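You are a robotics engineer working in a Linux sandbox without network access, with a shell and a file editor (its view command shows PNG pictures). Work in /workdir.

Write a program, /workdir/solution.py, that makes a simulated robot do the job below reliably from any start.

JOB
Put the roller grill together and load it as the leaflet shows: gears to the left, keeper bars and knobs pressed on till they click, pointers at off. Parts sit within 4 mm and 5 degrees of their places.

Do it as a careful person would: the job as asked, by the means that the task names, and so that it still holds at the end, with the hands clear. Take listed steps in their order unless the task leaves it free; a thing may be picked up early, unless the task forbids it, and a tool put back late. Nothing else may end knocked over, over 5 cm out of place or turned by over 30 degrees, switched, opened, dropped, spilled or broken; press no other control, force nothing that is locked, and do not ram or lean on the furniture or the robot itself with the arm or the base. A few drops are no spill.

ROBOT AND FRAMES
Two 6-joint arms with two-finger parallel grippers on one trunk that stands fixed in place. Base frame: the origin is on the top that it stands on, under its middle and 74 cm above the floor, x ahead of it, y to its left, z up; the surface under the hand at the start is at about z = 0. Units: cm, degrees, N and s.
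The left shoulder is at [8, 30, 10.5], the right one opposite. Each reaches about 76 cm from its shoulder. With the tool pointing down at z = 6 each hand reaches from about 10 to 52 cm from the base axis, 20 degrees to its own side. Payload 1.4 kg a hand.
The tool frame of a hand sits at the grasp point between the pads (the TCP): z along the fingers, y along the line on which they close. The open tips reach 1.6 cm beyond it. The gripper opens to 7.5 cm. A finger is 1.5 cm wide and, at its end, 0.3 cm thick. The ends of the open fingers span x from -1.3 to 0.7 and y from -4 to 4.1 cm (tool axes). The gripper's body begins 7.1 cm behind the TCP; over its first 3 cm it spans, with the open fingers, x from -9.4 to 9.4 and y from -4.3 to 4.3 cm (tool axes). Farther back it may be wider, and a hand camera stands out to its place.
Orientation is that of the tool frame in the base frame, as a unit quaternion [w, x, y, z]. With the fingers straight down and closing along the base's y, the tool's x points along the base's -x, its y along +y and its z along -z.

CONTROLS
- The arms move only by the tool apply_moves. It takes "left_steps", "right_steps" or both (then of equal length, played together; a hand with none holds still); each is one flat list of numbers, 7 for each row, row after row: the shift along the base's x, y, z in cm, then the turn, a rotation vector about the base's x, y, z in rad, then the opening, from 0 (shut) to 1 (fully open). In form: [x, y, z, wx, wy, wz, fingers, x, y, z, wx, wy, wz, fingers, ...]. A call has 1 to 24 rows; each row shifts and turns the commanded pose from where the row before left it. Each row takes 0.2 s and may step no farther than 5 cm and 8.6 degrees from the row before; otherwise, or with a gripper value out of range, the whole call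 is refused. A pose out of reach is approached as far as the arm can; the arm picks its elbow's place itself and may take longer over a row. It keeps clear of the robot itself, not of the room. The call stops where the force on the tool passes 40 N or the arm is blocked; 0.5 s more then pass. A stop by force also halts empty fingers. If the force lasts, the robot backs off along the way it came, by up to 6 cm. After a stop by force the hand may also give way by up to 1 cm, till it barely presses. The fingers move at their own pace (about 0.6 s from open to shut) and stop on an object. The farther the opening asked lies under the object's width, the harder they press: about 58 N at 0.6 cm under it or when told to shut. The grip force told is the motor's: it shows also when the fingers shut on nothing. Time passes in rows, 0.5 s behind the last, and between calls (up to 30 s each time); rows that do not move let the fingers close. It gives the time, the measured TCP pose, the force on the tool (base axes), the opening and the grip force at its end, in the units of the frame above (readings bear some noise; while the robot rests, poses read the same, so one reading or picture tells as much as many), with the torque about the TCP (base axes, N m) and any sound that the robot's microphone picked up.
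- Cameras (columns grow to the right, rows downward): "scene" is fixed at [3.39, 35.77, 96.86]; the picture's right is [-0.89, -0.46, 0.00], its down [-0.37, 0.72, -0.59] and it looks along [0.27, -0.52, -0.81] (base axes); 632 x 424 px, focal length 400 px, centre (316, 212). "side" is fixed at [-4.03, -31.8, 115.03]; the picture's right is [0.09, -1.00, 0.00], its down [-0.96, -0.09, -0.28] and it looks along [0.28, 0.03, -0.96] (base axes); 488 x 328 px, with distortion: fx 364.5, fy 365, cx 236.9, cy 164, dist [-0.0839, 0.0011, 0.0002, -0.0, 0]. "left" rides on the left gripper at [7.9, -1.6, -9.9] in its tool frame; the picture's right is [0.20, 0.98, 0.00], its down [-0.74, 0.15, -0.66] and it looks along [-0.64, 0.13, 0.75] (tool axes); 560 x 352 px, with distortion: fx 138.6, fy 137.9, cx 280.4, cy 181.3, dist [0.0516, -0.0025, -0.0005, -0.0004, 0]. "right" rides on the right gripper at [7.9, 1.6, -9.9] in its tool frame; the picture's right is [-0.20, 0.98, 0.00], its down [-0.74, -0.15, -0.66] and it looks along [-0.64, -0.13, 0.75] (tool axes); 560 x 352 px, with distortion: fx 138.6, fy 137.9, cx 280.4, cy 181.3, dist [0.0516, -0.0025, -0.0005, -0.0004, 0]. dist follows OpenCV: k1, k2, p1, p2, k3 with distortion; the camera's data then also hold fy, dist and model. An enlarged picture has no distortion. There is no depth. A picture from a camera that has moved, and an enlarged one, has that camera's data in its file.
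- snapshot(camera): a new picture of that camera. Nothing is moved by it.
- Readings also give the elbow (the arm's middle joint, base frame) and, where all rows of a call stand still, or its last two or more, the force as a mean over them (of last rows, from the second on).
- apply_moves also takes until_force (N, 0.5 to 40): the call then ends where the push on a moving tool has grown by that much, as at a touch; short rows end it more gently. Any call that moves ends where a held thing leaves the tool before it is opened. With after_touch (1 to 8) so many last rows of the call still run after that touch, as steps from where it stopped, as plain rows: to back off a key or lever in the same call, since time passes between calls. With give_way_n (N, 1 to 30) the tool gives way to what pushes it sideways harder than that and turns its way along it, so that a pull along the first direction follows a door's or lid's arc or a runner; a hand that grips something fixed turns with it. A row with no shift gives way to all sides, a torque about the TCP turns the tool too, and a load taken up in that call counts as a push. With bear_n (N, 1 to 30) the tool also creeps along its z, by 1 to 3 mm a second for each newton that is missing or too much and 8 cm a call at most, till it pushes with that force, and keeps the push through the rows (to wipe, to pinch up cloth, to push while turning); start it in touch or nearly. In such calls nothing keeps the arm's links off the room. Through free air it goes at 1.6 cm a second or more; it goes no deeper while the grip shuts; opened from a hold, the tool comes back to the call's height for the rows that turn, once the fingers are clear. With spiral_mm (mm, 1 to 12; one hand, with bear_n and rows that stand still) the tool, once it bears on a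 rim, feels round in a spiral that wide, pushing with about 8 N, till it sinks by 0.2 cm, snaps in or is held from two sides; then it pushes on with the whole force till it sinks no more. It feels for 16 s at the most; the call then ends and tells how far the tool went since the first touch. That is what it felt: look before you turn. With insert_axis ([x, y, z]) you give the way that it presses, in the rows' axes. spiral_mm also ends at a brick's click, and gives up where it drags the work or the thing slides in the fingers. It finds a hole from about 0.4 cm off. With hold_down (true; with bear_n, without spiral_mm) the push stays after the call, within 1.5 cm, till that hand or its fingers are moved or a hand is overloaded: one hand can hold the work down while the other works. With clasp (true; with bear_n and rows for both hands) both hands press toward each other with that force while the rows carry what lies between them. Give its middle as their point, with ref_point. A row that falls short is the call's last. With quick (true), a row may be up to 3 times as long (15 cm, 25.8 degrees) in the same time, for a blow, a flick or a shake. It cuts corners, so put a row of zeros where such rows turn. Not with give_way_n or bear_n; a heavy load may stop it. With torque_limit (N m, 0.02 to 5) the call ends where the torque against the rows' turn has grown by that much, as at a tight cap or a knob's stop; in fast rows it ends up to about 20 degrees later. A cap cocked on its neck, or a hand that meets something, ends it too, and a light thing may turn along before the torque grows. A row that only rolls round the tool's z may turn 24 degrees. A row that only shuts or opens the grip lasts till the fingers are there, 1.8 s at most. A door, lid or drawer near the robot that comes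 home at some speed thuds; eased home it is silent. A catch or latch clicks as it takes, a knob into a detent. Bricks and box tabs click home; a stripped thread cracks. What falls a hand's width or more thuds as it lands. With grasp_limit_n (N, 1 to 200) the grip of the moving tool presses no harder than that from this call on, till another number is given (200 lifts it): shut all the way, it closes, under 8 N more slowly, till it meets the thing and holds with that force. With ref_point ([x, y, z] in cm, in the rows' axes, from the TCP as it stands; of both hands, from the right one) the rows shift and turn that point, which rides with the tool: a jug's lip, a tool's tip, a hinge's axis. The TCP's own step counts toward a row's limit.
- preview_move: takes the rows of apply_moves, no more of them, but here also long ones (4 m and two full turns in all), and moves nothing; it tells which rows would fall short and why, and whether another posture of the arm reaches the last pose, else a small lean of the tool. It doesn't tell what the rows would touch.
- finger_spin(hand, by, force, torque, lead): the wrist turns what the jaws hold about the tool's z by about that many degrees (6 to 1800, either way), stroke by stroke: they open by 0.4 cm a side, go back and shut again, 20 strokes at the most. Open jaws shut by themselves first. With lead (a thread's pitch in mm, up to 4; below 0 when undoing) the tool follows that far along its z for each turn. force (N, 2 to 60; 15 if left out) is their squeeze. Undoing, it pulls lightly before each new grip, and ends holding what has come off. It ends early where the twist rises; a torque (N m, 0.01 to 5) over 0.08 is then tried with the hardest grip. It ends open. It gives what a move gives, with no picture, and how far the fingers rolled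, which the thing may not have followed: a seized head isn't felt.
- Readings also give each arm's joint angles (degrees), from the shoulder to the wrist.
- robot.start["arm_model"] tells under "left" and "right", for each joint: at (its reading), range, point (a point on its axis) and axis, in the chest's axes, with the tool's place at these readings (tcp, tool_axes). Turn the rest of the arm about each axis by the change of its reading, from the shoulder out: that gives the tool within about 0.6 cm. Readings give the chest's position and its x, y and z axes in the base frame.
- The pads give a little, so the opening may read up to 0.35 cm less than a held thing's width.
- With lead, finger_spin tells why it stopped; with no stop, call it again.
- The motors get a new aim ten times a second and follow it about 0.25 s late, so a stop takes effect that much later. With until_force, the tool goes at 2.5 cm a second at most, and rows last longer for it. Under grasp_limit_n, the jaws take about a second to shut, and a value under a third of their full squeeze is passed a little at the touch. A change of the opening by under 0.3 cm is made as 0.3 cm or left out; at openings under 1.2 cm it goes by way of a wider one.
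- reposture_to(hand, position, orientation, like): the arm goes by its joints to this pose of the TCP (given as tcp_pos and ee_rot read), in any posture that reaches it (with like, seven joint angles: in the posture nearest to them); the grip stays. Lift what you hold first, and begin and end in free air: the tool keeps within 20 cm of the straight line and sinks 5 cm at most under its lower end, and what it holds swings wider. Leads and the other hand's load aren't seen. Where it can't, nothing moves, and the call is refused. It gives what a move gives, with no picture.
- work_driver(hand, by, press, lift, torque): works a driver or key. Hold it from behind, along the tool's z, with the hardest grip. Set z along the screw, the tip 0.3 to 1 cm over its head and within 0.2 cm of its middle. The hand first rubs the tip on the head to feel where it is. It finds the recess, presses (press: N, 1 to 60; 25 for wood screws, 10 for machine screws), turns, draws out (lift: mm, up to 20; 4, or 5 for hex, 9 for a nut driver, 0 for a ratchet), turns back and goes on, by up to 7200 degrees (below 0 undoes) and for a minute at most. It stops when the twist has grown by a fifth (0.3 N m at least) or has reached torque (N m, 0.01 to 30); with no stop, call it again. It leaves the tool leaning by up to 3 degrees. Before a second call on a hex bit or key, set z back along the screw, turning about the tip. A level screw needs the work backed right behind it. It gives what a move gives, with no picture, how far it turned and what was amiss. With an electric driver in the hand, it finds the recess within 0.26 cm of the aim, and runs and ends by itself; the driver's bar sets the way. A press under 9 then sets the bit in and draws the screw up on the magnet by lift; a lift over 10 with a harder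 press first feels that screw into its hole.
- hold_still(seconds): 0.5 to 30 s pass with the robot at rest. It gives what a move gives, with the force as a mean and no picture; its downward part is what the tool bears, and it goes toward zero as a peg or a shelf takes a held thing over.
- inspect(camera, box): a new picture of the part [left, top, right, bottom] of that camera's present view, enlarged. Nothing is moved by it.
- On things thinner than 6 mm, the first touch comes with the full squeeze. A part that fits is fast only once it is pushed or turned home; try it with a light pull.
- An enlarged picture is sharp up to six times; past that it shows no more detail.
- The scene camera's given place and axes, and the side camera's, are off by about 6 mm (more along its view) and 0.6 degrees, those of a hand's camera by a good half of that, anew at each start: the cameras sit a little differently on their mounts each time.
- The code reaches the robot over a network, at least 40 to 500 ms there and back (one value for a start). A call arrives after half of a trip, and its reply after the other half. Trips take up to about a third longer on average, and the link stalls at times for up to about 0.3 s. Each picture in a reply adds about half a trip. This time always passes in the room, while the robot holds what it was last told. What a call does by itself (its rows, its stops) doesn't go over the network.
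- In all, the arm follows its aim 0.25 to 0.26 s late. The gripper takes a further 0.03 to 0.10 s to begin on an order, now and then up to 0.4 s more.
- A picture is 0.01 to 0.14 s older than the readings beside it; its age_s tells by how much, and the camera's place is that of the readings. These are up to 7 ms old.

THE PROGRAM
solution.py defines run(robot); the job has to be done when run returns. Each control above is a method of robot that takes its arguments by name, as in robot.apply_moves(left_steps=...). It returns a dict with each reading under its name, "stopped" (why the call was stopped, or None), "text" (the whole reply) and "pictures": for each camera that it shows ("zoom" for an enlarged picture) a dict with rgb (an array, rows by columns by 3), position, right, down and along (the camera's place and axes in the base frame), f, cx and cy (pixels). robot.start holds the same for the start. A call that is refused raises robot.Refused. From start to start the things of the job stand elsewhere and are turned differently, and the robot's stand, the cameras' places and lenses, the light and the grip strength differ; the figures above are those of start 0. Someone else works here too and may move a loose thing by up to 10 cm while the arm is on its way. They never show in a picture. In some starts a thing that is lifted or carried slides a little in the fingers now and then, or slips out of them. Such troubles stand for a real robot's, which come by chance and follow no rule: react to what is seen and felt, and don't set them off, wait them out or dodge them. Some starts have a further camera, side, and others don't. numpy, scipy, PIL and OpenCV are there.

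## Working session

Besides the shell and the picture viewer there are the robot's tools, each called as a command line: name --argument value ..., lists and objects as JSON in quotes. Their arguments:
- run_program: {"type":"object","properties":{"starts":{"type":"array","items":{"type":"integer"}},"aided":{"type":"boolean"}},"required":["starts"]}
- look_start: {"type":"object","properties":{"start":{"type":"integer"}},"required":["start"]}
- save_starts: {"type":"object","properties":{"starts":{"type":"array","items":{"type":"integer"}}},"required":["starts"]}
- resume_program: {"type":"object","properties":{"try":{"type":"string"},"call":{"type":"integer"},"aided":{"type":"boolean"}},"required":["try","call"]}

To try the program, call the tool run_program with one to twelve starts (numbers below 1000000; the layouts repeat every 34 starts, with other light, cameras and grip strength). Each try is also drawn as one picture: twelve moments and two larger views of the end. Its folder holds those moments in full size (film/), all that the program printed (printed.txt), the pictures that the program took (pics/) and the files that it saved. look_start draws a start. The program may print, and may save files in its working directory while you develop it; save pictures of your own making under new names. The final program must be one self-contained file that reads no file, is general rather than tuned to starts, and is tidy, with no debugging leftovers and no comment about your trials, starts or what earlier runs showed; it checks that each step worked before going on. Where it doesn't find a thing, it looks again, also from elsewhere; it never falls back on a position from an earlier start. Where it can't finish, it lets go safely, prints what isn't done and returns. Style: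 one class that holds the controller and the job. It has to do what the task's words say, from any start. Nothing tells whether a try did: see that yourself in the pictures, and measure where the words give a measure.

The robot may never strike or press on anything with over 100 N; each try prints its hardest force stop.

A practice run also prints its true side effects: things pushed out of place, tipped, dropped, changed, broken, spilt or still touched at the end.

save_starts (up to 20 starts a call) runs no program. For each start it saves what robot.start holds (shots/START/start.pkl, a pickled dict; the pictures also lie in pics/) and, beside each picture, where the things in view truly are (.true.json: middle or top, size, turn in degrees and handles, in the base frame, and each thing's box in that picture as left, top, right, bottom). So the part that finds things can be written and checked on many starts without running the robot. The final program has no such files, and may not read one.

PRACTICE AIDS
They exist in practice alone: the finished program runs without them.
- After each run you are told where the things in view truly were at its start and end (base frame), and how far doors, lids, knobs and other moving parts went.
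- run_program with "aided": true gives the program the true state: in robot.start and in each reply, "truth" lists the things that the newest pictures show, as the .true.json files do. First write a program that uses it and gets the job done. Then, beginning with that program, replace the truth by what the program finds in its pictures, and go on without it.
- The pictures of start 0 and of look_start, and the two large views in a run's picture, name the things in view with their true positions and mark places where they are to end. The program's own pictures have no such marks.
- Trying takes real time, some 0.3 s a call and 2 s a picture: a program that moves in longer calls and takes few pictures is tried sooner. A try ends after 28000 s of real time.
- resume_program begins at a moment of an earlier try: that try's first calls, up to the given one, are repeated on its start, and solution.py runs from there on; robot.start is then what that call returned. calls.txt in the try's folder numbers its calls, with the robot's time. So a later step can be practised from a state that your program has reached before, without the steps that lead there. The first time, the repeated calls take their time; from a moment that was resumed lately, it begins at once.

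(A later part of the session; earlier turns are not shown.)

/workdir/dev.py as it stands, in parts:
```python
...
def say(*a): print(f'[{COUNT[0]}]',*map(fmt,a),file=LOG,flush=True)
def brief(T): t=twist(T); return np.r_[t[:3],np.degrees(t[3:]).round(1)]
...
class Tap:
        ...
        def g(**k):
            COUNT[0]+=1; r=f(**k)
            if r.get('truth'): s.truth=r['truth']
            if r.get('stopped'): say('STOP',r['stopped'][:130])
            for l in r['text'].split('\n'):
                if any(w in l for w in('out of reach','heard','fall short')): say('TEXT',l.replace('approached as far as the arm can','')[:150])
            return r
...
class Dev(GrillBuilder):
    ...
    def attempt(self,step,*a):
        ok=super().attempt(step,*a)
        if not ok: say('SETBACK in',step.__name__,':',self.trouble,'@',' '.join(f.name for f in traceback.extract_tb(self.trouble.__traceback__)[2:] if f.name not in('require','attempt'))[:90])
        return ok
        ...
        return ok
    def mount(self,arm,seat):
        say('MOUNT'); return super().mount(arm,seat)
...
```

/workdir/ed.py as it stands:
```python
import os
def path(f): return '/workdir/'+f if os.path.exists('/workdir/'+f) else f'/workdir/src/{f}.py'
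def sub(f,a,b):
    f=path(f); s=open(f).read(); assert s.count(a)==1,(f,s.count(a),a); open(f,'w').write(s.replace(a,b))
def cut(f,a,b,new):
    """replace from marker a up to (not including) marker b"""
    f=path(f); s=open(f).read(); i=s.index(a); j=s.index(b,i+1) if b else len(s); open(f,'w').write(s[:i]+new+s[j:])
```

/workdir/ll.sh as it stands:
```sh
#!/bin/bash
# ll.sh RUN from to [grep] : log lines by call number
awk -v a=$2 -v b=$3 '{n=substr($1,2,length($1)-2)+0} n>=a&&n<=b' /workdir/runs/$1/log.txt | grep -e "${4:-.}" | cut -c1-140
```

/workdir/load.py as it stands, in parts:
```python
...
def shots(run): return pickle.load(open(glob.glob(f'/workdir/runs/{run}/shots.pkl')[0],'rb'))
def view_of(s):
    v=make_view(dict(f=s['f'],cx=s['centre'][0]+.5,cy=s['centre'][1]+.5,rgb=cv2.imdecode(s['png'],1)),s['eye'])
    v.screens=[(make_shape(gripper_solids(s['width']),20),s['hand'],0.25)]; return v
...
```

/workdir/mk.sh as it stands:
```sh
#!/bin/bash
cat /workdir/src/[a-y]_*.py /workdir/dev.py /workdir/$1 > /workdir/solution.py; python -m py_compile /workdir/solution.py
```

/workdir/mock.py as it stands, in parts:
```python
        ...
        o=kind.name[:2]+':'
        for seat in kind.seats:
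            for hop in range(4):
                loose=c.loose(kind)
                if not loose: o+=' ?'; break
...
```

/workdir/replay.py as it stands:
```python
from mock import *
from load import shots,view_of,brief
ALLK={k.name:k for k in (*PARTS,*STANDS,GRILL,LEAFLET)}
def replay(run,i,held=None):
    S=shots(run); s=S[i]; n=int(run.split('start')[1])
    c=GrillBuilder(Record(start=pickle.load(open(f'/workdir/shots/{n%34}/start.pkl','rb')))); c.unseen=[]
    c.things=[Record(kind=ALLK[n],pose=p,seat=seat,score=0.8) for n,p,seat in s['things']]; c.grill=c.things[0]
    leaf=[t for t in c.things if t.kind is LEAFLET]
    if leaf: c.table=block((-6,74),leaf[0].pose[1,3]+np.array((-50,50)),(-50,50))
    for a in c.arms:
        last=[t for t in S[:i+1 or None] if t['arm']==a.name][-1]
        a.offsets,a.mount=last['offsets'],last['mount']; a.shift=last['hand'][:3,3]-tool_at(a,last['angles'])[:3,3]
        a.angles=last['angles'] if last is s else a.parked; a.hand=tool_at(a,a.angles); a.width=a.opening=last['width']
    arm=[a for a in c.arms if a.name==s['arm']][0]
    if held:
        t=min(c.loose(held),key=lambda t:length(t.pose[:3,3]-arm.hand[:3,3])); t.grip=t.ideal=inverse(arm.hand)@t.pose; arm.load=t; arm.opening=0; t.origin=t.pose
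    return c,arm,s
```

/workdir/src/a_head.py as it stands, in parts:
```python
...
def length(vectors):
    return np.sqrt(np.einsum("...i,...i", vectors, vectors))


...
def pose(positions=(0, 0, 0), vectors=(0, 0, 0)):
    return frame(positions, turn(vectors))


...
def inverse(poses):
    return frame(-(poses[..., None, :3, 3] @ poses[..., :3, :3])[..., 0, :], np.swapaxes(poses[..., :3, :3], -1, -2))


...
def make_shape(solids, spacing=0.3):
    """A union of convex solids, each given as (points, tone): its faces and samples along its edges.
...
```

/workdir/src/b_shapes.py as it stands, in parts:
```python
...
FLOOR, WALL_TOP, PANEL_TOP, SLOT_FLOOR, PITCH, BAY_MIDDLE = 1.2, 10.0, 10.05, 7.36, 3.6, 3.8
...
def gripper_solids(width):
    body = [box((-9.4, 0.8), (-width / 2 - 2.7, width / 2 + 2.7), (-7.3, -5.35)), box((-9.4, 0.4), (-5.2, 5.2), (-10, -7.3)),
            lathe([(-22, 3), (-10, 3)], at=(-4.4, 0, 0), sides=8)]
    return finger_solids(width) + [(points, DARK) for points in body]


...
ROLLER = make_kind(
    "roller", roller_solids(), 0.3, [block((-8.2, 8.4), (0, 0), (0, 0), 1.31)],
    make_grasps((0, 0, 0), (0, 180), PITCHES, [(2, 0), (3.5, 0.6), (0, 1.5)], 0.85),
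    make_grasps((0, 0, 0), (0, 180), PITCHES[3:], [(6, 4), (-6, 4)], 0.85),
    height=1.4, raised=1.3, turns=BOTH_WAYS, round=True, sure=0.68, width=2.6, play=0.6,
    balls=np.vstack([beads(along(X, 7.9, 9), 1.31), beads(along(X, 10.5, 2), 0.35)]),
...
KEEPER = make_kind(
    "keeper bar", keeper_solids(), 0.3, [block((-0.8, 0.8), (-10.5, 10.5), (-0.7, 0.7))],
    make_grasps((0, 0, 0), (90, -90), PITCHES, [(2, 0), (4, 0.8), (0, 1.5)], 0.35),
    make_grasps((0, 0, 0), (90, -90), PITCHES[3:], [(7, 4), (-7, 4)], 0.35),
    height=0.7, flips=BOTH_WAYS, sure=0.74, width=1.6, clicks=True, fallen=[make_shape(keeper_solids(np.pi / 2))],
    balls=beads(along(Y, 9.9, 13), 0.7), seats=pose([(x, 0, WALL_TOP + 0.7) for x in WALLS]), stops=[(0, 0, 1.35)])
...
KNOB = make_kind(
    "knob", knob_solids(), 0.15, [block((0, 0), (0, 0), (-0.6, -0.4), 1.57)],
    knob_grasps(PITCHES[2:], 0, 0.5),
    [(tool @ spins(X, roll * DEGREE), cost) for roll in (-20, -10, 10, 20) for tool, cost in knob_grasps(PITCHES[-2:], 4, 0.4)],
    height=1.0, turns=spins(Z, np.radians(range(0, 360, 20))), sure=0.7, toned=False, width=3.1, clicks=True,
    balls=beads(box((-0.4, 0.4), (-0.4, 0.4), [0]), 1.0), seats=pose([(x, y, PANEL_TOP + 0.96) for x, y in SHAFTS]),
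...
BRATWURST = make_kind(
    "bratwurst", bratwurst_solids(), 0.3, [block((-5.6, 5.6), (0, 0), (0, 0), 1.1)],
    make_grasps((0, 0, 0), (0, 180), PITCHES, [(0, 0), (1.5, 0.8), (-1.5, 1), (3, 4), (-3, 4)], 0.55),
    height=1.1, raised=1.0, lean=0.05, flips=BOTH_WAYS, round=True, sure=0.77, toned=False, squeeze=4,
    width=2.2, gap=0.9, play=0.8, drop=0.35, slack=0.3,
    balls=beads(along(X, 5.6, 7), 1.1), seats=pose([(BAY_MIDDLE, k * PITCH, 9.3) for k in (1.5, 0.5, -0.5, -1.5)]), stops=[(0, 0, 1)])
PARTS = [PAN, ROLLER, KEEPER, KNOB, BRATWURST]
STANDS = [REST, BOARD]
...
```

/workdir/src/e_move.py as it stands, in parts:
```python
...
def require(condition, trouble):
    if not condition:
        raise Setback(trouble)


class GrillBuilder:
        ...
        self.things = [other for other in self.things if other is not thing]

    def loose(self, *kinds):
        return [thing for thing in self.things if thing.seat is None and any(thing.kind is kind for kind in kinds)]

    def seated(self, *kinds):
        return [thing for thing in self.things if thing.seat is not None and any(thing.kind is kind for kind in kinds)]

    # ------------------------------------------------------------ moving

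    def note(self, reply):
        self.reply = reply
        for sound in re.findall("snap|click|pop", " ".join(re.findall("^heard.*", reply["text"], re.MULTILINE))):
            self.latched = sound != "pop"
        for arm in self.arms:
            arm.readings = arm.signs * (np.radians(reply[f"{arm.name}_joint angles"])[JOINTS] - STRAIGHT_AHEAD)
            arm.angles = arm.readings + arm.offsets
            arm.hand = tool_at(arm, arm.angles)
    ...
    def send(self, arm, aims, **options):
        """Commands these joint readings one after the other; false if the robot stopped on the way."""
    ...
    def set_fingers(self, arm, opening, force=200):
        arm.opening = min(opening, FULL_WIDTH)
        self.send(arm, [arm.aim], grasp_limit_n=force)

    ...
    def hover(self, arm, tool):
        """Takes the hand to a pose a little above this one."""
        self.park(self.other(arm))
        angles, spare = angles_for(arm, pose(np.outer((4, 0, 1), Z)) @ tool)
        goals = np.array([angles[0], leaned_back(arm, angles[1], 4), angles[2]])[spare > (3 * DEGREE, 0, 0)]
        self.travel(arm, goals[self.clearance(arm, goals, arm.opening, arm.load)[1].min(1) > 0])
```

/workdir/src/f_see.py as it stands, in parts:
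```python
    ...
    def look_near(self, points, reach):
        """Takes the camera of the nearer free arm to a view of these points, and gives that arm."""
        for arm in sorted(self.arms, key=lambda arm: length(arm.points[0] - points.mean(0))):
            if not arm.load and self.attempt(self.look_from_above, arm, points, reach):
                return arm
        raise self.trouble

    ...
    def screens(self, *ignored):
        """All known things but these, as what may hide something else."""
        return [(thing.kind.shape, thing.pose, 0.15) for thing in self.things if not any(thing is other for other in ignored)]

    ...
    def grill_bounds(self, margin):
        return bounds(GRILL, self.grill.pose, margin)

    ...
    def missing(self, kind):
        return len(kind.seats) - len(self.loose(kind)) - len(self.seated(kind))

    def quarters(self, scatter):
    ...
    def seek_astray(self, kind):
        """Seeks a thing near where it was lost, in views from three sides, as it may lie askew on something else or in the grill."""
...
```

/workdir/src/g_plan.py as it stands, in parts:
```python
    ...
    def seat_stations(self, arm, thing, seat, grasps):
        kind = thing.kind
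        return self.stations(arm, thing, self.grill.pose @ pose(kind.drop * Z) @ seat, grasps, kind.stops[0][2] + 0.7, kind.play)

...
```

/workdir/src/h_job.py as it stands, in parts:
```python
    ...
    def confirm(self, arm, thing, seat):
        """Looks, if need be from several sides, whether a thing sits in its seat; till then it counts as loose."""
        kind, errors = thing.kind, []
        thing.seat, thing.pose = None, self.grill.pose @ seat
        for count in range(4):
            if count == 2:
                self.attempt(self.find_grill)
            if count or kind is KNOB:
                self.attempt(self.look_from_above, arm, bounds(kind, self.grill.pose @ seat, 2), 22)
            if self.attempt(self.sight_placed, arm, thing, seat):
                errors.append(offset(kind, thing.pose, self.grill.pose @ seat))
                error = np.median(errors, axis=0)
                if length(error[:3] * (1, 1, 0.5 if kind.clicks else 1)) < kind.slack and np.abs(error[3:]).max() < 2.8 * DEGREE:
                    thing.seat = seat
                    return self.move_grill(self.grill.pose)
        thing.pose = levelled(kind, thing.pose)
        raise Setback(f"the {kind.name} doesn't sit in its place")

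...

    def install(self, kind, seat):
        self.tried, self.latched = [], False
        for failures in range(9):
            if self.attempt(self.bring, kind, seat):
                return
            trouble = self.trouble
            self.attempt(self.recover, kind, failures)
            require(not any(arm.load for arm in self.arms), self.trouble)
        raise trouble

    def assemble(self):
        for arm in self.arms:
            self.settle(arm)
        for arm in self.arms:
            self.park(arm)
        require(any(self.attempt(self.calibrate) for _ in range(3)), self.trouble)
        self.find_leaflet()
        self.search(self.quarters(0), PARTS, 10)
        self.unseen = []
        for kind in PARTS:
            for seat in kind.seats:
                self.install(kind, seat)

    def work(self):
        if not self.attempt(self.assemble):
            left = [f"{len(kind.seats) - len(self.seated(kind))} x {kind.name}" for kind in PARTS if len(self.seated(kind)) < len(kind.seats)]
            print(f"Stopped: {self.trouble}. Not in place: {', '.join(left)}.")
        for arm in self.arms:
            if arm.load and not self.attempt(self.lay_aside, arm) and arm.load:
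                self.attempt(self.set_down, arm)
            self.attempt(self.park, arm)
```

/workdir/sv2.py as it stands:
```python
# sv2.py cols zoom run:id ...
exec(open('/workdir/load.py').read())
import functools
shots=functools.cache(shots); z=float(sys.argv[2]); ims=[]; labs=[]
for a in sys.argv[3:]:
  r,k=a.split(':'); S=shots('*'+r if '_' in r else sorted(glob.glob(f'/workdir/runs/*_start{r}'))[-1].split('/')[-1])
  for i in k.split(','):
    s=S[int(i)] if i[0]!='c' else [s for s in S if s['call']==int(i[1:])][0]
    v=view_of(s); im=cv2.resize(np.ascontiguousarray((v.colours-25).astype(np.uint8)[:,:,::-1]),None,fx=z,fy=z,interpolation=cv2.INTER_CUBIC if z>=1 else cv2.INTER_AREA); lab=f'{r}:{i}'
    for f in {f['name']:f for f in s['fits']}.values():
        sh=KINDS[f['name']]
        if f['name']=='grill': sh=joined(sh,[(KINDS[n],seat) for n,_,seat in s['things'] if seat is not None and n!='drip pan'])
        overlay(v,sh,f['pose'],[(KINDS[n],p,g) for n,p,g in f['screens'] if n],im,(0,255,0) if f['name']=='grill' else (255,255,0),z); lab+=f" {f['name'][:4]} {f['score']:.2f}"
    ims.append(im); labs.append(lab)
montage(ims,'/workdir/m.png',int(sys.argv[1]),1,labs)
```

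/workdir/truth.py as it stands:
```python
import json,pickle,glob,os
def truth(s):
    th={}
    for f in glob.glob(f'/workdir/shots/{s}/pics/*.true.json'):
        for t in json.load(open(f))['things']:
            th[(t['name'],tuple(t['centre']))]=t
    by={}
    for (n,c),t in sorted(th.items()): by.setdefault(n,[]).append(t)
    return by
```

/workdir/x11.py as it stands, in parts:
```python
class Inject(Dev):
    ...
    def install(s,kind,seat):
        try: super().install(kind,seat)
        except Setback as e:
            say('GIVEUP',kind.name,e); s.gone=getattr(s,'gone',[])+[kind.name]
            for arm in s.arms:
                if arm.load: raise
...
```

```bash
cd /workdir && cat > p23.py <<'EOF'
from ed import *
sub('e_move','''    # ------------------------------------------------------------ moving
''','''    def vacant(self, kind):
        return [seat for seat in kind.seats if not any(np.array_equal(seat, thing.seat) for thing in self.seated(kind))]

    # ------------------------------------------------------------ moving
''')
sub('f_see','''        return len(kind.seats) - len(self.loose(kind)) - len(self.seated(kind))
''','''        return len(self.vacant(kind)) - len(self.loose(kind))
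''')
sub('h_job','''        thing.seat, thing.pose = None, self.grill.pose @ seat
        for count in range(4):
''','''        thing.seat, thing.pose = None, self.grill.pose @ seat
        require(self.latched or not kind.clicks, f"the catch of the {kind.name} has let go")
        for count in range(4):
''')
cut('h_job','''    def install(self, kind, seat):''','''    def assemble(self):''','''    def install(self, kind, seat):
        """Gets a thing of this kind into the seat, and tells how many tries failed before that."""
        self.tried, self.latched = [], False
        for failures in range(9):
            if self.attempt(self.bring, kind, seat):
                return failures
            trouble = self.trouble
            self.attempt(self.recover, kind, failures)
            require(not any(arm.load for arm in self.arms), self.trouble)
        raise trouble

    def review(self, kind):
        """Checks again that the things of a kind are still in their seats."""
        arm = self.look_near(self.grill_bounds(0), 25)
        for thing in self.seated(kind):
            self.attempt(self.confirm, arm, thing, thing.seat)

    def fill_seats(self, kind):
        """Does one step of the leaflet. After any trouble, it reviews the things that no catch holds in place."""
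        for _ in range(3):
            failures = sum(self.install(kind, seat) for seat in self.vacant(kind))
            if failures and not kind.clicks:
                self.attempt(self.review, kind)
        require(not self.vacant(kind), self.trouble)

''')
sub('h_job','''            for seat in kind.seats:
                self.install(kind, seat)
''','''            self.fill_seats(kind)
''')
sub('h_job','''            left = [f"{len(kind.seats) - len(self.seated(kind))} x {kind.name}" for kind in PARTS if len(self.seated(kind)) < len(kind.seats)]
''','''            left = [f"{len(self.vacant(kind))} x {kind.name}" for kind in PARTS if self.vacant(kind)]
''')
sub('dev.py','''    def mount(self,arm,seat):''','''    def review(self,kind):
        say('REVIEW',kind.name); super().review(kind); say('REVIEWED',len(self.vacant(kind)))
    def mount(self,arm,seat):''')
EOF
python p23.py; cat x11.py; python mock.py 10
```

```text
class Inject(Dev):
    def __init__(s,r):
        super().__init__(r); s.rng=np.random.default_rng(int(abs(r.start['left_tcp_pos'][0])*100+abs(r.start['pictures']['scene']['position'][0])*1000))
        s.pending={k.name:int(s.rng.integers(len(k.seats))) for k in PARTS}; s.armed=False
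    def travel(s,arm,goals):
        s.armed=bool(arm.load) and s.pending.get(arm.load.kind.name)==len(s.seated(arm.load.kind))
        try: super().travel(arm,goals)
        finally: s.armed=False
    def drive(s,arm,path):
        if s.armed and len(path)>3 and s.rng.random()<0.9:
            s.armed=False; t=arm.load; del s.pending[t.kind.name]
            super().drive(arm,path[:s.rng.integers(2,max(3,int(0.6*len(path))))])
            say('INJECT',t.kind.name,brief(t.pose),'in grill frame',carry(inverse(s.grill.pose),t.pose[:3,3]))
            arm.load=None; s.set_fingers(arm,arm.width+1.2); s.send(arm,[arm.aim]*2); s.set_fingers(arm,0); arm.load=t; t.width=9; s.send(arm,[arm.aim])
        super().drive(arm,path)
    def install(s,kind,seat):
        try: super().install(kind,seat)
        except Setback as e:
            say('GIVEUP',kind.name,e); s.gone=getattr(s,'gone',[])+[kind.name]
            for arm in s.arms:
                if arm.load: raise
    def missing(s,kind): return max(super().missing(kind)-getattr(s,'gone',[]).count(kind.name),0)
Dev=Inject
10 dr: R1 | ro: L1 L1 L1 L1 L2 | ke: R2 R0 | kn: L3 L13>L0 | br: R2 R2 R2 R2 19s
```

```bash
cd /workdir && cat > x15.py <<'EOF'
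class Inject(Dev):
    def __init__(s,r):
        super().__init__(r); s.rng=np.random.default_rng(int(abs(r.start['left_tcp_pos'][0])*100+abs(r.start['pictures']['scene']['position'][0])*1000))
        s.pending={k.name:int(s.rng.integers(2,len(k.seats))) for k in (ROLLER,BRATWURST)}
    def present(s,arm,seat):
        t=arm.load
        if s.pending.get(t.kind.name)==len(s.seated(t.kind)):
            del s.pending[t.kind.name]
            for _ in range(30):
                where=pose((BAY_MIDDLE+s.rng.normal(0,2.5),seat[1,3]+s.rng.uniform(0,7),s.rng.uniform(12.5,15)),s.rng.normal(0,0.4)*Z)
                costs,tools=s.seat_stations(arm,t,where,inverse(t.grip)[None])
                if costs[0]<20: break
            s.hover(arm,tools[0])
            say('INJECT',t.kind.name,'in grill frame',brief(inverse(s.grill.pose)@t.pose))
            arm.load=None; s.set_fingers(arm,arm.width+1.2); s.send(arm,[arm.aim]*2); s.set_fingers(arm,0); arm.load=t; t.width=9; s.send(arm,[arm.aim])
        super().present(arm,seat)
    def fill_seats(s,kind):
        if kind is KNOB or kind is KEEPER: return
        super().fill_seats(kind)
Dev=Inject
EOF
./mk.sh x15.py
```

```text
(no output)
```

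run_program --starts '[375,380,381,386,391,394]'

```text
start 375: the program ran to its end; ended at 1321 s after 771 calls; force stops 0; side effects: none; picture: runs/051_start375/film.png
truly, at the start (base frame, cm): roller grill middle [34.4, 1.0, 5.6], turned -96.0 degrees; drip pan middle [33.0, -26.1, 1.2], turned -87.0 degrees; steel roller middle [22.0, 38.0, 1.4], turned 76.0 degrees; steel roller middle [31.1, 32.4, 2.7], turned -88.0 degrees; steel roller middle [35.9, 32.6, 2.7], turned -88.0 degrees; steel roller middle [40.7, 32.8, 2.7], turned -88.0 degrees; steel roller middle [45.5, 33.0, 2.7], turned -88.0 degrees; bratwurst middle [53.9, -22.4, 2.1], turned -5.0 degrees; bratwurst middle [53.5, -26.8, 2.1], turned -5.0 degrees; bratwurst middle [54.3, -46.6, 1.1], turned 179.0 degrees; bratwurst middle [27.0, -51.9, 1.1], turned -22.0 degrees; keeper bar middle [33.6, -39.9, 0.7], turned -93.0 degrees; dial knob middle [55.8, 35.0, 1.0], turned -147.0 degrees; keeper bar middle [32.5, -44.4, 0.7], turned -90.0 degrees; dial knob middle [63.5, 35.8, 1.0], turned 92.0 degrees; roller rest middle [35.9, 32.6, 1.4], turned -88.0 degrees
truly, at the end (base frame, cm): roller grill middle [34.4, 1.0, 5.6], turned -96.0 degrees; drip pan middle [33.2, -2.6, 2.4], turned -97.0 degrees; steel roller middle [26.8, -1.9, 7.8], turned -96.0 degrees; steel roller middle [37.5, -3.2, 7.8], turned -97.0 degrees; steel roller middle [34.0, -2.7, 7.8], turned -96.0 degrees; steel roller middle [41.2, -3.6, 7.8], turned -96.0 degrees; steel roller middle [30.4, -2.4, 7.8], turned -96.0 degrees; bratwurst middle [32.2, -2.4, 9.4], turned 84.0 degrees; bratwurst middle [35.8, -3.0, 9.4], turned 84.0 degrees; bratwurst middle [28.6, -1.9, 9.3], turned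 -96.0 degrees; bratwurst middle [39.3, -3.5, 9.3], turned 84.0 degrees; keeper bar middle [33.6, -39.9, 0.7], turned -93.0 degrees; dial knob middle [55.8, 35.0, 1.0], turned -147.0 degrees; keeper bar middle [32.5, -44.4, 0.7], turned -90.0 degrees; dial knob middle [63.5, 35.8, 1.0], turned 92.0 degrees; roller rest middle [35.9, 32.6, 1.4], turned -88.0 degrees

start 380: the program ran to its end; ended at 3052 s after 1787 calls; force stops 0; side effects: none; picture: runs/051_start380/film.png
truly, at the start (base frame, cm): roller grill middle [39.6, -10.5, 5.6], turned -89.0 degrees; drip pan middle [31.6, -36.8, 1.2], turned -90.0 degrees; steel roller middle [8.0, 11.9, 1.4], turned 171.0 degrees; steel roller middle [23.1, 19.1, 2.7], turned -93.0 degrees; steel roller middle [27.9, 18.9, 2.7], turned -93.0 degrees; steel roller middle [32.7, 18.7, 2.7], turned -93.0 degrees; steel roller middle [37.5, 18.4, 2.7], turned -93.0 degrees; bratwurst middle [50.9, -33.2, 2.1], turned 10.0 degrees; bratwurst middle [51.7, -37.5, 2.1], turned 10.0 degrees; bratwurst middle [65.9, -46.8, 1.1], turned -60.0 degrees; bratwurst middle [45.0, -59.4, 1.1], turned 121.0 degrees; keeper bar middle [32.5, -49.8, 0.7], turned -90.0 degrees; dial knob middle [51.1, 18.4, 1.0], turned -73.0 degrees; keeper bar middle [26.9, -57.6, 0.7], turned -85.0 degrees; dial knob middle [56.6, 24.6, 1.0], turned -56.0 degrees; roller rest middle [27.9, 18.9, 1.4], turned -93.0 degrees
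truly, at the end (base frame, cm): roller grill middle [39.6, -10.5, 5.6], turned -89.0 degrees; drip pan middle [39.0, -14.4, 2.4], turned -89.0 degrees; steel roller middle [46.9, -14.2, 7.8], turned -89.0 degrees; steel roller middle [43.2, -14.4, 7.8], turned -89.0 degrees; steel roller middle [39.7, -14.1, 7.8], turned -89.0 degrees; steel roller middle [36.0, -14.2, 7.8], turned -89.0 degrees; steel roller middle [32.4, -14.3, 7.8], turned -89.0 degrees; bratwurst middle [41.4, -14.0, 9.4], turned 91.0 degrees; bratwurst middle [45.0, -14.3, 9.3], turned 91.0 degrees; bratwurst middle [39.6, -17.3, 10.5], turned -89.0 degrees; bratwurst middle [37.8, -13.2, 9.3], turned 91.0 degrees; keeper bar middle [32.5, -49.8, 0.7], turned -90.0 degrees; dial knob middle [51.1, 18.4, 1.0], turned -73.0 degrees; keeper bar middle [26.9, -57.6, 0.7], turned -85.0 degrees; dial knob middle [56.6, 24.6, 1.0], turned -56.0 degrees; sausage board middle [52.1, -39.7, 1.1], turned 10.0 degrees
Stopped: it can't be found. Not in place: 2 x keeper bar, 2 x knob, 2 x bratwurst.

start 381: the program ran to its end; ended at 1342 s after 745 calls; force stops 0; side effects: none; picture: runs/051_start381/film.png
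truly, at the start (base frame, cm): roller grill middle [35.2, 2.3, 5.6], turned -91.0 degrees; drip pan middle [25.2, -26.8, 1.2], turned -90.0 degrees; steel roller middle [19.0, 37.1, 2.7], turned -114.0 degrees; steel roller middle [23.4, 35.2, 2.7], turned -114.0 degrees; steel roller middle [27.8, 33.3, 2.7], turned -114.0 degrees; steel roller middle [32.2, 31.3, 2.7], turned -114.0 degrees; steel roller middle [36.6, 29.4, 2.7], turned -114.0 degrees; bratwurst middle [46.6, -25.3, 2.1], turned -3.0 degrees; bratwurst middle [51.1, -43.5, 1.4], turned -31.0 degrees; bratwurst middle [46.1, -34.1, 2.1], turned -3.0 degrees; bratwurst middle [59.7, -28.6, 1.1], turned -93.0 degrees; keeper bar middle [27.5, -39.8, 0.7], turned -90.0 degrees; dial knob middle [54.5, 31.4, 1.0], turned -99.0 degrees; keeper bar middle [28.7, -51.1, 0.7], turned 142.0 degrees; dial knob middle [60.4, 39.9, 1.0], turned 69.0 degrees; sausage board middle [46.2, -31.9, 1.1], turned -3.0 degrees
truly, at the end (base frame, cm): roller grill middle [35.2, 2.3, 5.6], turned -91.0 degrees; drip pan middle [34.3, -1.5, 2.4], turned -91.0 degrees; steel roller middle [27.9, -1.3, 7.8], turned -91.0 degrees; steel roller middle [31.5, -1.4, 7.8], turned -91.0 degrees; steel roller middle [35.1, -1.5, 7.8], turned -91.0 degrees; steel roller middle [38.7, -1.5, 7.8], turned -91.0 degrees; steel roller middle [42.3, -1.6, 7.8], turned -91.0 degrees; bratwurst middle [40.5, -1.7, 9.4], turned 89.0 degrees; bratwurst middle [33.2, -1.4, 9.3], turned 89.0 degrees; bratwurst middle [36.9, -1.4, 9.3], turned 89.0 degrees; bratwurst middle [29.7, -1.3, 9.4], turned -91.0 degrees; keeper bar middle [27.5, -39.8, 0.7], turned -90.0 degrees; dial knob middle [54.5, 31.4, 1.0], turned -99.0 degrees;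 keeper bar middle [28.7, -51.1, 0.7], turned 142.0 degrees; dial knob middle [60.4, 39.9, 1.0], turned 69.0 degrees; roller rest middle [27.8, 33.3, 1.4], turned -114.0 degrees

start 386: the program ran to its end; ended at 2117 s after 975 calls; force stops 0; side effects: none; picture: runs/051_start386/film.png
truly, at the start (base frame, cm): roller grill middle [35.0, -3.9, 5.6], turned -94.0 degrees; drip pan middle [32.7, -33.1, 1.2], turned 89.0 degrees; steel roller middle [18.8, 31.4, 1.4], turned 72.0 degrees; steel roller middle [27.8, 27.4, 2.7], turned -104.0 degrees; steel roller middle [32.4, 26.3, 2.7], turned -104.0 degrees; steel roller middle [37.1, 25.2, 2.7], turned -104.0 degrees; steel roller middle [41.8, 24.0, 2.7], turned -104.0 degrees; bratwurst middle [55.7, -27.9, 2.1], turned 1.0 degrees; bratwurst middle [52.4, -50.3, 1.1], turned 11.0 degrees; bratwurst middle [55.9, -36.7, 2.1], turned 1.0 degrees; bratwurst middle [56.0, -41.1, 2.1], turned 1.0 degrees; keeper bar middle [30.1, -46.5, 0.7], turned -89.0 degrees; dial knob middle [52.4, 25.8, 1.0], turned 159.0 degrees; keeper bar middle [30.3, -55.6, 0.7], turned -72.0 degrees; dial knob middle [64.0, 29.6, 1.0], turned 35.0 degrees; roller rest middle [32.4, 26.3, 1.4], turned -104.0 degrees
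truly, at the end (base frame, cm): roller grill middle [35.0, -3.9, 5.6], turned -94.0 degrees; drip pan middle [34.0, -7.7, 2.4], turned -94.0 degrees; steel roller middle [31.1, -7.7, 7.8], turned -94.0 degrees; steel roller middle [46.4, -4.5, 6.7], turned -57.0 degrees; steel roller middle [38.3, -8.2, 7.8], turned -94.0 degrees; steel roller middle [41.8, -8.3, 7.8], turned -94.0 degrees; steel roller middle [34.7, -7.9, 7.8], turned -94.0 degrees; bratwurst middle [55.7, -27.9, 2.1], turned 1.0 degrees; bratwurst middle [52.4, -50.3, 1.1], turned 11.0 degrees; bratwurst middle [55.9, -36.7, 2.1], turned 1.0 degrees; bratwurst middle [56.0, -41.1, 2.1], turned 1.0 degrees; keeper bar middle [30.1, -46.5, 0.7], turned -89.0 degrees; dial knob middle [52.4, 25.8, 1.0], turned 159.0 degrees; keeper bar middle [30.3, -55.6, 0.7], turned -72.0 degrees; dial knob middle [64.0, 29.6, 1.0], turned 35.0 degrees; roller rest middle [32.3, 26.1, 1.4], turned -103.0 degrees
Stopped: the roller isn't where it was seen. Not in place: 1 x roller, 2 x keeper bar, 2 x knob, 4 x bratwurst.

start 391: the program ran to its end; ended at 1702 s after 846 calls; force stops 0; side effects: none; picture: runs/051_start391/film.png
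truly, at the start (base frame, cm): roller grill middle [34.5, 0.0, 5.6], turned -88.0 degrees; drip pan middle [29.5, -27.1, 1.2], turned -90.0 degrees; steel roller middle [20.1, 31.2, 1.4], turned 77.0 degrees; steel roller middle [32.3, 33.5, 2.7], turned -86.0 degrees; steel roller middle [37.1, 33.9, 2.7], turned -86.0 degrees; steel roller middle [41.9, 34.2, 2.7], turned -86.0 degrees; steel roller middle [46.7, 34.6, 2.7], turned -86.0 degrees; bratwurst middle [55.1, -22.1, 2.1], turned 0.0 degrees; bratwurst middle [61.6, -44.4, 1.1], turned -135.0 degrees; bratwurst middle [55.1, -30.9, 2.1], turned 0.0 degrees; bratwurst middle [38.9, -53.2, 1.1], turned 148.0 degrees; keeper bar middle [31.9, -39.8, 0.7], turned -96.0 degrees; dial knob middle [53.7, 30.3, 1.0], turned 52.0 degrees; keeper bar middle [32.5, -44.4, 0.7], turned -90.0 degrees; dial knob middle [55.9, 44.6, 1.0], turned -39.0 degrees; roller rest middle [37.1, 33.9, 1.4], turned -86.0 degrees
truly, at the end (base frame, cm): roller grill middle [34.5, 0.0, 5.6], turned -88.0 degrees; drip pan middle [34.0, -3.8, 2.4], turned -88.0 degrees; steel roller middle [27.4, -3.9, 7.8], turned -88.0 degrees; steel roller middle [34.6, -4.0, 7.8], turned -88.0 degrees; steel roller middle [38.3, -3.7, 7.8], turned -88.0 degrees; steel roller middle [41.9, -3.5, 7.8], turned -88.0 degrees; steel roller middle [31.0, -4.1, 7.8], turned -88.0 degrees; bratwurst middle [32.8, -3.7, 9.4], turned 92.0 degrees; bratwurst middle [29.2, -4.1, 9.3], turned -88.0 degrees; bratwurst middle [36.4, -3.6, 9.3], turned 92.0 degrees; bratwurst middle [40.1, -3.7, 9.4], turned -88.0 degrees; keeper bar middle [31.9, -39.8, 0.7], turned -96.0 degrees; dial knob middle [53.7, 30.3, 1.0], turned 52.0 degrees; keeper bar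 middle [32.5, -44.4, 0.7], turned -90.0 degrees; dial knob middle [55.9, 44.6, 1.0], turned -39.0 degrees; roller rest middle [37.1, 33.9, 1.4], turned -86.0 degrees

start 394: the program ran to its end; ended at 3294 s after 2086 calls; force stops 0; side effects: none; picture: runs/051_start394/film.png
truly, at the start (base frame, cm): roller grill middle [32.9, -19.6, 5.6], turned -94.0 degrees; drip pan middle [31.6, -46.8, 1.2], turned -90.0 degrees; steel roller middle [16.0, 14.5, 1.4], turned -129.0 degrees; steel roller middle [29.5, 12.0, 2.7], turned -79.0 degrees; steel roller middle [34.2, 12.9, 2.7], turned -79.0 degrees; steel roller middle [39.0, 13.8, 2.7], turned -79.0 degrees; steel roller middle [43.7, 14.7, 2.7], turned -79.0 degrees; bratwurst middle [53.2, -46.5, 2.1], turned 0.0 degrees; bratwurst middle [53.2, -50.9, 2.1], turned 0.0 degrees; bratwurst middle [39.7, -73.7, 1.1], turned 6.0 degrees; bratwurst middle [55.5, -66.2, 1.4], turned -64.0 degrees; keeper bar middle [29.6, -61.0, 0.7], turned -97.0 degrees; dial knob middle [56.0, 13.7, 1.0], turned -58.0 degrees; keeper bar middle [33.4, -65.8, 0.7], turned -91.0 degrees; dial knob middle [64.0, 17.4, 1.0], turned 96.0 degrees; roller rest middle [34.2, 12.9, 1.4], turned -79.0 degrees
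truly, at the end (base frame, cm): roller grill middle [33.0, -19.6, 5.6], turned -94.0 degrees; drip pan middle [32.0, -23.3, 2.4], turned -95.0 degrees; steel roller middle [39.9, -23.9, 7.8], turned -94.0 degrees; steel roller middle [36.3, -23.6, 7.8], turned -94.0 degrees; steel roller middle [28.6, -23.8, 6.5], turned -76.0 degrees; steel roller middle [29.3, -48.2, 1.4], turned -22.0 degrees; steel roller middle [32.8, -23.4, 7.8], turned -94.0 degrees; bratwurst middle [53.2, -46.5, 2.1], turned 0.0 degrees; bratwurst middle [53.2, -50.9, 2.1], turned 0.0 degrees; bratwurst middle [39.7, -73.7, 1.1], turned 6.0 degrees; bratwurst middle [55.5, -66.2, 1.4], turned -64.0 degrees; keeper bar middle [29.6, -61.0, 0.7], turned -97.0 degrees; dial knob middle [56.0, 13.7, 1.0], turned -58.0 degrees; keeper bar middle [33.4, -65.8, 0.7], turned -91.0 degrees; dial knob middle [64.0, 17.4, 1.0], turned 96.0 degrees; sausage board middle [53.1, -53.1, 1.1], turned 0.0 degrees
Stopped: the roller doesn't go into its place. Not in place: 2 x roller, 2 x keeper bar, 2 x knob, 4 x bratwurst.
```

```bash
cd /workdir; for s in 380 386 394; do echo == $s; grep -h "INJECT\|SETBACK\|STOP\|GIVEUP\|astray v\|REVIEW" runs/051_start$s/log.txt | cut -c1-150 | head -24; done
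```

```text
== 380
[291] SETBACK in bring : it can't be found @ fetch approach plan plan
[341] astray v74 [24 19 0] [28.62 18.56 2.86 0.6 0.6 -93.6]0.79 [32.91 18.77 2.28 -0.2 -0.1 -93.2]0.78 [38.15 17.96 2.75 0 0 -93.8]0.76
[371] INJECT roller in grill frame [3.41 2.02 16.59 0.6 -0 10.2]
[375] SETBACK in mount : the roller slipped out of the fingers @ mount present send
[379] SETBACK in bring : the roller slipped out of the fingers @ 
[427] astray v90 [42 -14 0] [33.42 18.69 3.26 0.8 0.8 -93]0.78 [37.74 18.29 2.56 0.1 0.1 -93.8]0.77 [40.98 -13.95 12.15 0.1 0.2 -69.9]0.71
[561] REVIEW roller
[571] REVIEWED 0
[668] INJECT bratwurst in grill frame [3.69 3.01 17.43 -5.4 9.8 -130.1]
[672] SETBACK in mount : the bratwurst slipped out of the fingers @ mount present send
[678] SETBACK in bring : the bratwurst slipped out of the fingers @ 
[723] astray v158 [43 -15 0] [66.2 -47.09 1.53 1.4 -0.8 120.2]0.85
[743] SETBACK in mount : the grill isn't where it was seen @ mount present present sight_seat sight_seat sight_grill
[792] SETBACK in mount : the grill isn't where it was seen @ mount centre sight_seat sight_seat sight_grill
[875] SETBACK in mount : the bratwurst can't be lined up @ mount present present line_up
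[883] SETBACK in bring : the bratwurst can't be lined up @ mount mount present present line_up
[941] astray v195 [66 -47 0] [16.84 -6.29 1.23 0.4 -0.4 95.1]0.85
[1032] SETBACK in mount : the bratwurst can't be lined up @ mount present present line_up
[1080] SETBACK in bring : the bratwurst doesn't sit in its place @ confirm
[1146] astray v235 [17 -6 0] [39.07 -14.19 9.64 0.1 0.1 -89.2]0.77
[1165] SETBACK in bring : the fingers missed the bratwurst @ fetch grasp
[1205] SETBACK in bring : the bratwurst isn't where it was seen @ fetch approach sight_loose sight_loose
[1277] astray v263 [38 -16 0] [34.93 -13.89 9.43 0.6 -0.6 90.7]0.84 [38.52 -14.41 9.14 0.4 0.4 -89.4]0.81
[1360] SETBACK in mount : the bratwurst can't be lined up @ mount present present line_up
== 386
[280] INJECT roller in grill frame [-0.83 4.39 17.4 19.9 -0.1 0.2]
[284] SETBACK in mount : the roller slipped out of the fingers @ mount present send
[293] SETBACK in bring : the roller slipped out of the fingers @ 
[313] SETBACK in bring : the roller isn't where it was seen @ fetch approach sight_loose sight_loose
[368] astray v75 [27 3 0] [20.07 31.4 1.83 -0.1 0.1 72]0.82 [42.9 23.98 2.93 -0.4 -0.3 -103.7]0.78
[455] SETBACK in bring : it can't be found @ fetch approach plan plan
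[520] SETBACK in bring : the fingers missed the roller @ fetch grasp
[578] astray v115 [37 56 0]
[578] SETBACK in bring : it can't be found @ fetch approach plan plan
[634] SETBACK in bring : the fingers missed the roller @ fetch grasp
[680] SETBACK in bring : the roller isn't where it was seen @ fetch approach sight_loose sight_loose
[749] astray v146 [30 21 0]
[749] SETBACK in bring : it can't be found @ fetch approach plan plan
[788] SETBACK in bring : the roller isn't where it was seen @ fetch approach sight_loose sight_loose
[851] SETBACK in bring : the fingers missed the roller @ fetch grasp
[891] SETBACK in bring : the roller isn't where it was seen @ fetch approach sight_loose sight_loose
[972] astray v187 [50 54 0]
[972] SETBACK in assemble : the roller isn't where it was seen @ fill_seats fill_seats <genexpr> install bring fetch approach sight_loose sight_loose
== 394
[90] SETBACK in bring : the drip pan isn't where it was seen @ fetch grasp sight_loose sight_loose
[179] SETBACK in bring : the drip pan doesn't sit in its place @ confirm
[261] REVIEW drip pan
[277] SETBACK in confirm : the drip pan doesn't sit in its place @ 
[277] REVIEWED 1
[477] INJECT roller in grill frame [6.98 -2.46 18.9 10 1.5 15.4]
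[481] SETBACK in mount : the roller slipped out of the fingers @ mount present send
[485] SETBACK in bring : the roller slipped out of the fingers @ 
[560] SETBACK in guide : the roller hangs up @ 
[575] SETBACK in mount : the roller doesn't go into its place @ mount centre
[615] SETBACK in guide : the roller hangs up @ 
[625] SETBACK in mount : the roller doesn't go into its place @ mount centre
[661] SETBACK in guide : the roller hangs up @ 
[674] SETBACK in mount : the roller doesn't go into its place @ mount centre
[682] SETBACK in bring : the roller doesn't go into its place @ mount mount centre
[741] SETBACK in guide : the roller hangs up @ 
[752] SETBACK in mount : the roller doesn't go into its place @ mount centre
[789] SETBACK in guide : the roller hangs up @ 
[804] SETBACK in mount : the roller doesn't go into its place @ mount centre
[843] SETBACK in guide : the roller hangs up @ 
[858] SETBACK in mount : the roller doesn't go into its place @ mount centre
[866] SETBACK in bring : the roller doesn't go into its place @ mount mount centre
[940] SETBACK in guide : the roller hangs up @ 
[951] SETBACK in mount : the roller doesn't go into its place @ mount centre
```

```bash
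cd /workdir && ./ll.sh 051_start394 481 500 "survey\|FOUND\|PLAN" | cut -c1-200; grep -h "FOUND" runs/051_start394/log.txt | sed -n 4,5p | grep -o "roll[^]]*\][0-9.]*" | tr '\n' ' '; echo; ./ll.sh 051_start386 290 370 "survey\|PLAN\|astray" | cut -c1-200;  grep -h "FOUND" runs/051_start386/log.txt | sed -n 2,3p | grep -o "roll[^]]*\][0-9.]*" | tr '\n' ' '; echo; ./ll.sh 051_start380 678 725 "survey\|PLAN\|astray"
```

```text
[492] survey v109 [31 -27 0] missing [0, 1, 0, 0, 0, 0, 0]
[499] survey v110 [48 24 0] missing [0, 1, 0, 0, 0, 0, 0]
roll[39.7 14 2.4 -81]0.81 roll[27.7 41.4 0.6 -2]0.71 roll[34.9 13.1 -0 -80]0.82 roll[26 -49.2 1.4 175]0.81 roll[27.7 41.4 0.6 -2]0.71 roll[34.9 13.1 -0 -80]0.82 
[299] survey v62 [41 -4 0] missing [0, 1, 0, 0, 0, 0, 0]
[306] survey v63 [16 8 0] missing [0, 0, 0, 0, 0, 0, 0]
[306] PLAN roller right 7.13 [26.5 3 2.7 -99]
[324] survey v66 [27 3 0] missing [0, 1, 0, 0, 0, 0, 0]
[331] survey v67 [24 -32 0] missing [0, 1, 0, 0, 0, 0, 0]
[337] survey v68 [24 40 0] missing [0, 1, 0, 0, 0, 0, 0]
[341] survey v69 [52 40 0] missing [0, 1, 0, 0, 0, 0, 0]
[346] survey v70 [52 -44 0] missing [0, 1, 0, 0, 0, 0, 0]
[349] survey v71 [16 -12 0] missing [0, 1, 0, 0, 0, 0, 0]
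[353] survey v72 [16 -48 0] missing [0, 1, 0, 0, 0, 0, 0]
[368] astray v75 [27 3 0] [20.07 31.4 1.83 -0.1 0.1 72]0.82 [42.9 23.98 2.93 -0.4 -0.3 -103.7]0.78
[368] PLAN roller left 1.38 [42.9 24 2.9 -104]
roll[20.1 31.4 1.8 72]0.82 roll[42.9 24 2.9 -104]0.78 roll[26.5 3 2.7 -99]0.71 roll[33.8 26.2 0.5 -104]0.81 roll[20.1 31.4 1.8 72]0.82 roll[42.9 24 2.9 -104]0.78 roll[33.5 26.3 0.3 -103]0.82 
[684] survey v149 [43 -15 0] missing [0, 0, 0, 0, 1, 0, 0]
[687] survey v150 [36 -52 0] missing [0, 0, 0, 0, 1, 0, 0]
[690] survey v151 [56 -28 0] missing [0, 0, 0, 0, 1, 0, 0]
[697] survey v152 [52 36 0] missing [0, 0, 0, 0, 1, 0, 0]
[700] survey v153 [52 12 0] missing [0, 0, 0, 0, 1, 0, 0]
[707] survey v154 [16 -12 0] missing [0, 0, 0, 0, 1, 0, 0]
[712] survey v155 [16 40 0] missing [0, 0, 0, 0, 1, 0, 0]
[723] astray v158 [43 -15 0] [66.2 -47.09 1.53 1.4 -0.8 120.2]0.85
[723] PLAN bratwurst right 5.60 [66.2 -47.1 1.5 120]
```

```bash
cd /workdir && python sv2.py 3 0.75 051_start380:156,157,158 051_start386:62,63 051_start394:109 2>&1 | tail -2
```

```text
(no output)
```

View /workdir/m.png

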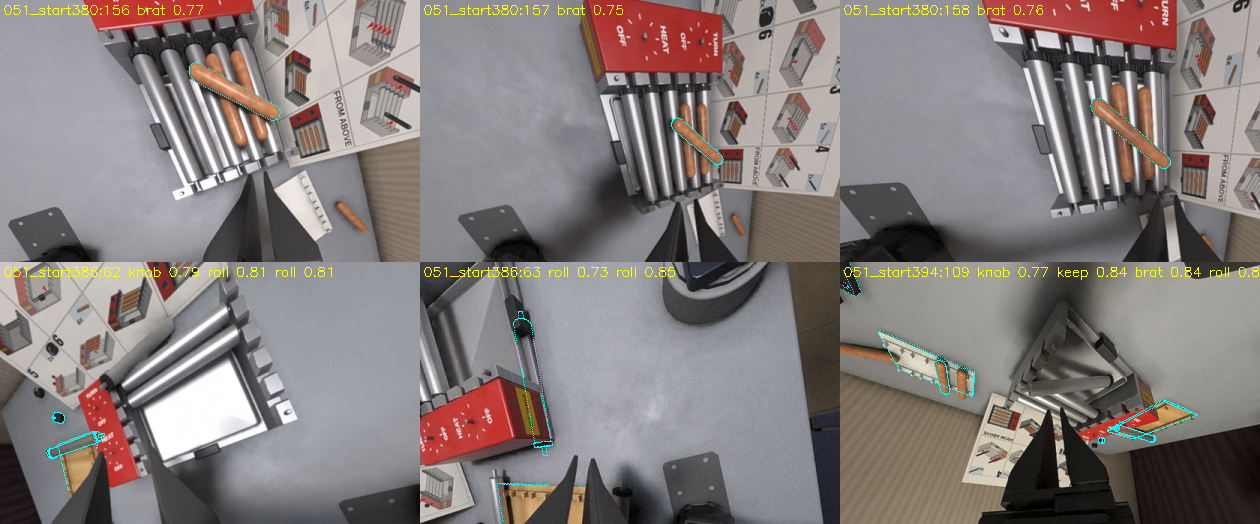

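```bash
cd /workdir && grep -H "SETBACK in [^b].*slipped" runs/0{28,30,31,40,43}_*/log.txt | cut -c6-170; grep -h "astray v" runs/0{38,40,43,44,45,50,51}_*/log.txt | wc -l; cat > t72.py <<'EOF'
from replay import *
import re
for run in sys.argv[1:]:
    S=shots(run); done=0
    for i in range(len(S)-2):
        if not all(s['tag']=='astray' for s in S[i:i+3]) or i<done: continue
        done=i+3
        c,arm,s=replay(run,i+2); kind=ALLK[s['kind']]; c.focus=s['spot']
        views=[]
        for t in S[i:i+3]:
            v=view_of(t); v.screens=[(make_shape(gripper_solids(t['width']),20),t['hand'],0.25)]+c.screens(*c.loose(*PARTS,*STANDS)); views.append(v)
        it=iter(views); c.view_around=lambda *a: next(it)
        got=[]; c.sort_in=lambda kinds,finds,least: got.extend(f for k,f in finds if f.share>least)
        c.seek_astray(kind); out=[]
        for f in sorted(got,key=lambda f:-(f.score-0.1*(1-f.share))):
            if not any(length(f.pose[:3,3]-g.pose[:3,3])<2 for g in out): out.append(f)
        print(run[:3],run[9:],i,kind.name[:4],*[f'{f.score-0.1*(1-f.share):.2f}{f.pose[:3,3].round()}' for f in out[:3]],flush=True)
EOF
(timeout 570 python t72.py $(cd runs; ls -d 038_* | head -4) 051_start380 051_start391 > t72a.txt 2>&1 &) ; timeout 570 python t72.py $(cd runs; ls -d 038_* | tail -4) 051_start375 051_start381 051_start386 > t72b.txt 2>&1; cat t72a.txt t72b.txt
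```

```text
030_start2/log.txt:[741] SETBACK in mount : the bratwurst slipped out of the fingers @ mount hover travel drive send
031_start15/log.txt:[162] SETBACK in mount : the drip pan slipped out of the fingers @ mount present hover travel drive send
040_start48/log.txt:[744] SETBACK in mount : the bratwurst slipped out of the fingers @ mount present hover travel drive send
040_start49/log.txt:[124] SETBACK in mount : the drip pan slipped out of the fingers @ mount present hover travel drive send
040_start61/log.txt:[780] SETBACK in mount : the bratwurst slipped out of the fingers @ mount present hover travel drive send
55
038 27 153 knob 0.72[54. 27.  1.] 0.57[47. 31.  2.] 0.50[37. 30.  2.]
038 27 166 knob 0.72[54. 27.  1.] 0.59[53. 28.  3.] 0.58[47. 32.  1.]
038 27 177 knob 0.71[54. 27.  2.] 0.55[47. 31.  2.] 0.49[47. 20.  2.]
038 27 188 knob 0.65[53. 27.  2.] 0.56[47. 31.  1.] 0.50[42. 19.  1.]
038 27 199 knob 0.71[54. 27.  2.] 0.49[42. 19.  1.] 0.40[47. 24.  9.]
038 27 210 knob 0.65[54. 27.  0.] 0.59[47. 32.  2.] 0.54[37. 32.  2.]
038 27 221 knob 0.70[54. 27.  1.] 0.55[47. 32.  2.] 0.48[53. 26.  3.]
038 27 254 brat 0.74[42. -9. 10.] 0.42[ 59. -12.   8.] 0.41[ 60. -13.  10.]
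038 27 285 brat 0.41[ 53. -15.   8.] 0.39[ 59. -13.   8.] 0.36[ 57. -14.   8.]
038 27 296 brat 0.39[ 55. -15.  10.] 0.36[ 58. -13.   8.] 0.32[ 57. -10.  10.]
038 27 309 brat 0.44[ 55. -14.   9.] 0.43[ 60. -12.   9.] 0.40[ 56. -14.   7.]
038 27 321 brat 0.53[ 53. -14.   8.] 0.51[ 57. -13.   9.] 0.30[ 49. -14.  10.]
038 27 333 brat 0.43[ 53. -12.   8.] 0.38[ 53. -14.  11.] 0.36[ 57. -12.   8.]
038 27 344 brat 0.62[35.  8. 10.] 0.30[58. -1.  7.] 0.29[56. -2. 10.]
038 29 127 knob 0.57[40. 32.  2.] 0.54[54. 21. 11.] 0.54[65. 21.  2.]
038 29 157 knob 0.53[11. 27.  1.] 0.50[2. 4. 8.] 0.48[12. 26.  3.]
038 29 168 knob 0.61[12. 27.  1.] 0.52[13. 26.  3.] 0.51[ 8. 29.  1.]
038 29 179 knob 0.51[-4.  2.  3.] 0.49[ 6. 28.  1.] 0.48[2. 2. 5.]
038 30 35 drip 0.80[ 29. -45.   2.] 0.57[ 29. -46.   4.] 0.44[ 34. -27.   6.]
038 32 37 drip 0.84[ 35. -48.   3.] 0.72[ 36. -47.   1.] 0.68[ 36. -49.   1.]
038 32 95 roll 0.73[39.  5.  3.] 0.57[41. 14.  7.] 0.56[37.  6.  8.]
051 375 86 roll 0.78[32.  1. 11.] 0.55[30.  0. 12.] 0.54[33. -3. 10.]
051 375 144 brat 0.85[29. -3.  9.] 0.16[48. -5.  8.] 0.06[46.  8. 10.]
051 381 79 roll 0.75[34. -2. 11.] 0.58[39. -1. 12.] 0.56[26. -1.  3.]
051 381 137 brat 0.85[34.  1.  9.] 0.45[39. 10. 12.] 0.39[33. 15. 12.]
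051 386 73 roll 0.62[39. -6. 11.] 0.58[29. 20.  4.] 0.58[43. -9.  9.]
051 386 113 roll 0.62[46. 56. -1.] 0.62[26. 66.  9.] 0.59[35. 69.  5.]
051 386 144 roll 0.62[30. 21. -0.] 0.60[43. 19.  1.] 0.59[35. 11.  4.]
051 386 185 roll 0.67[43. 57.  1.] 0.64[54. 56.  1.] 0.62[52. 56.  4.]
```

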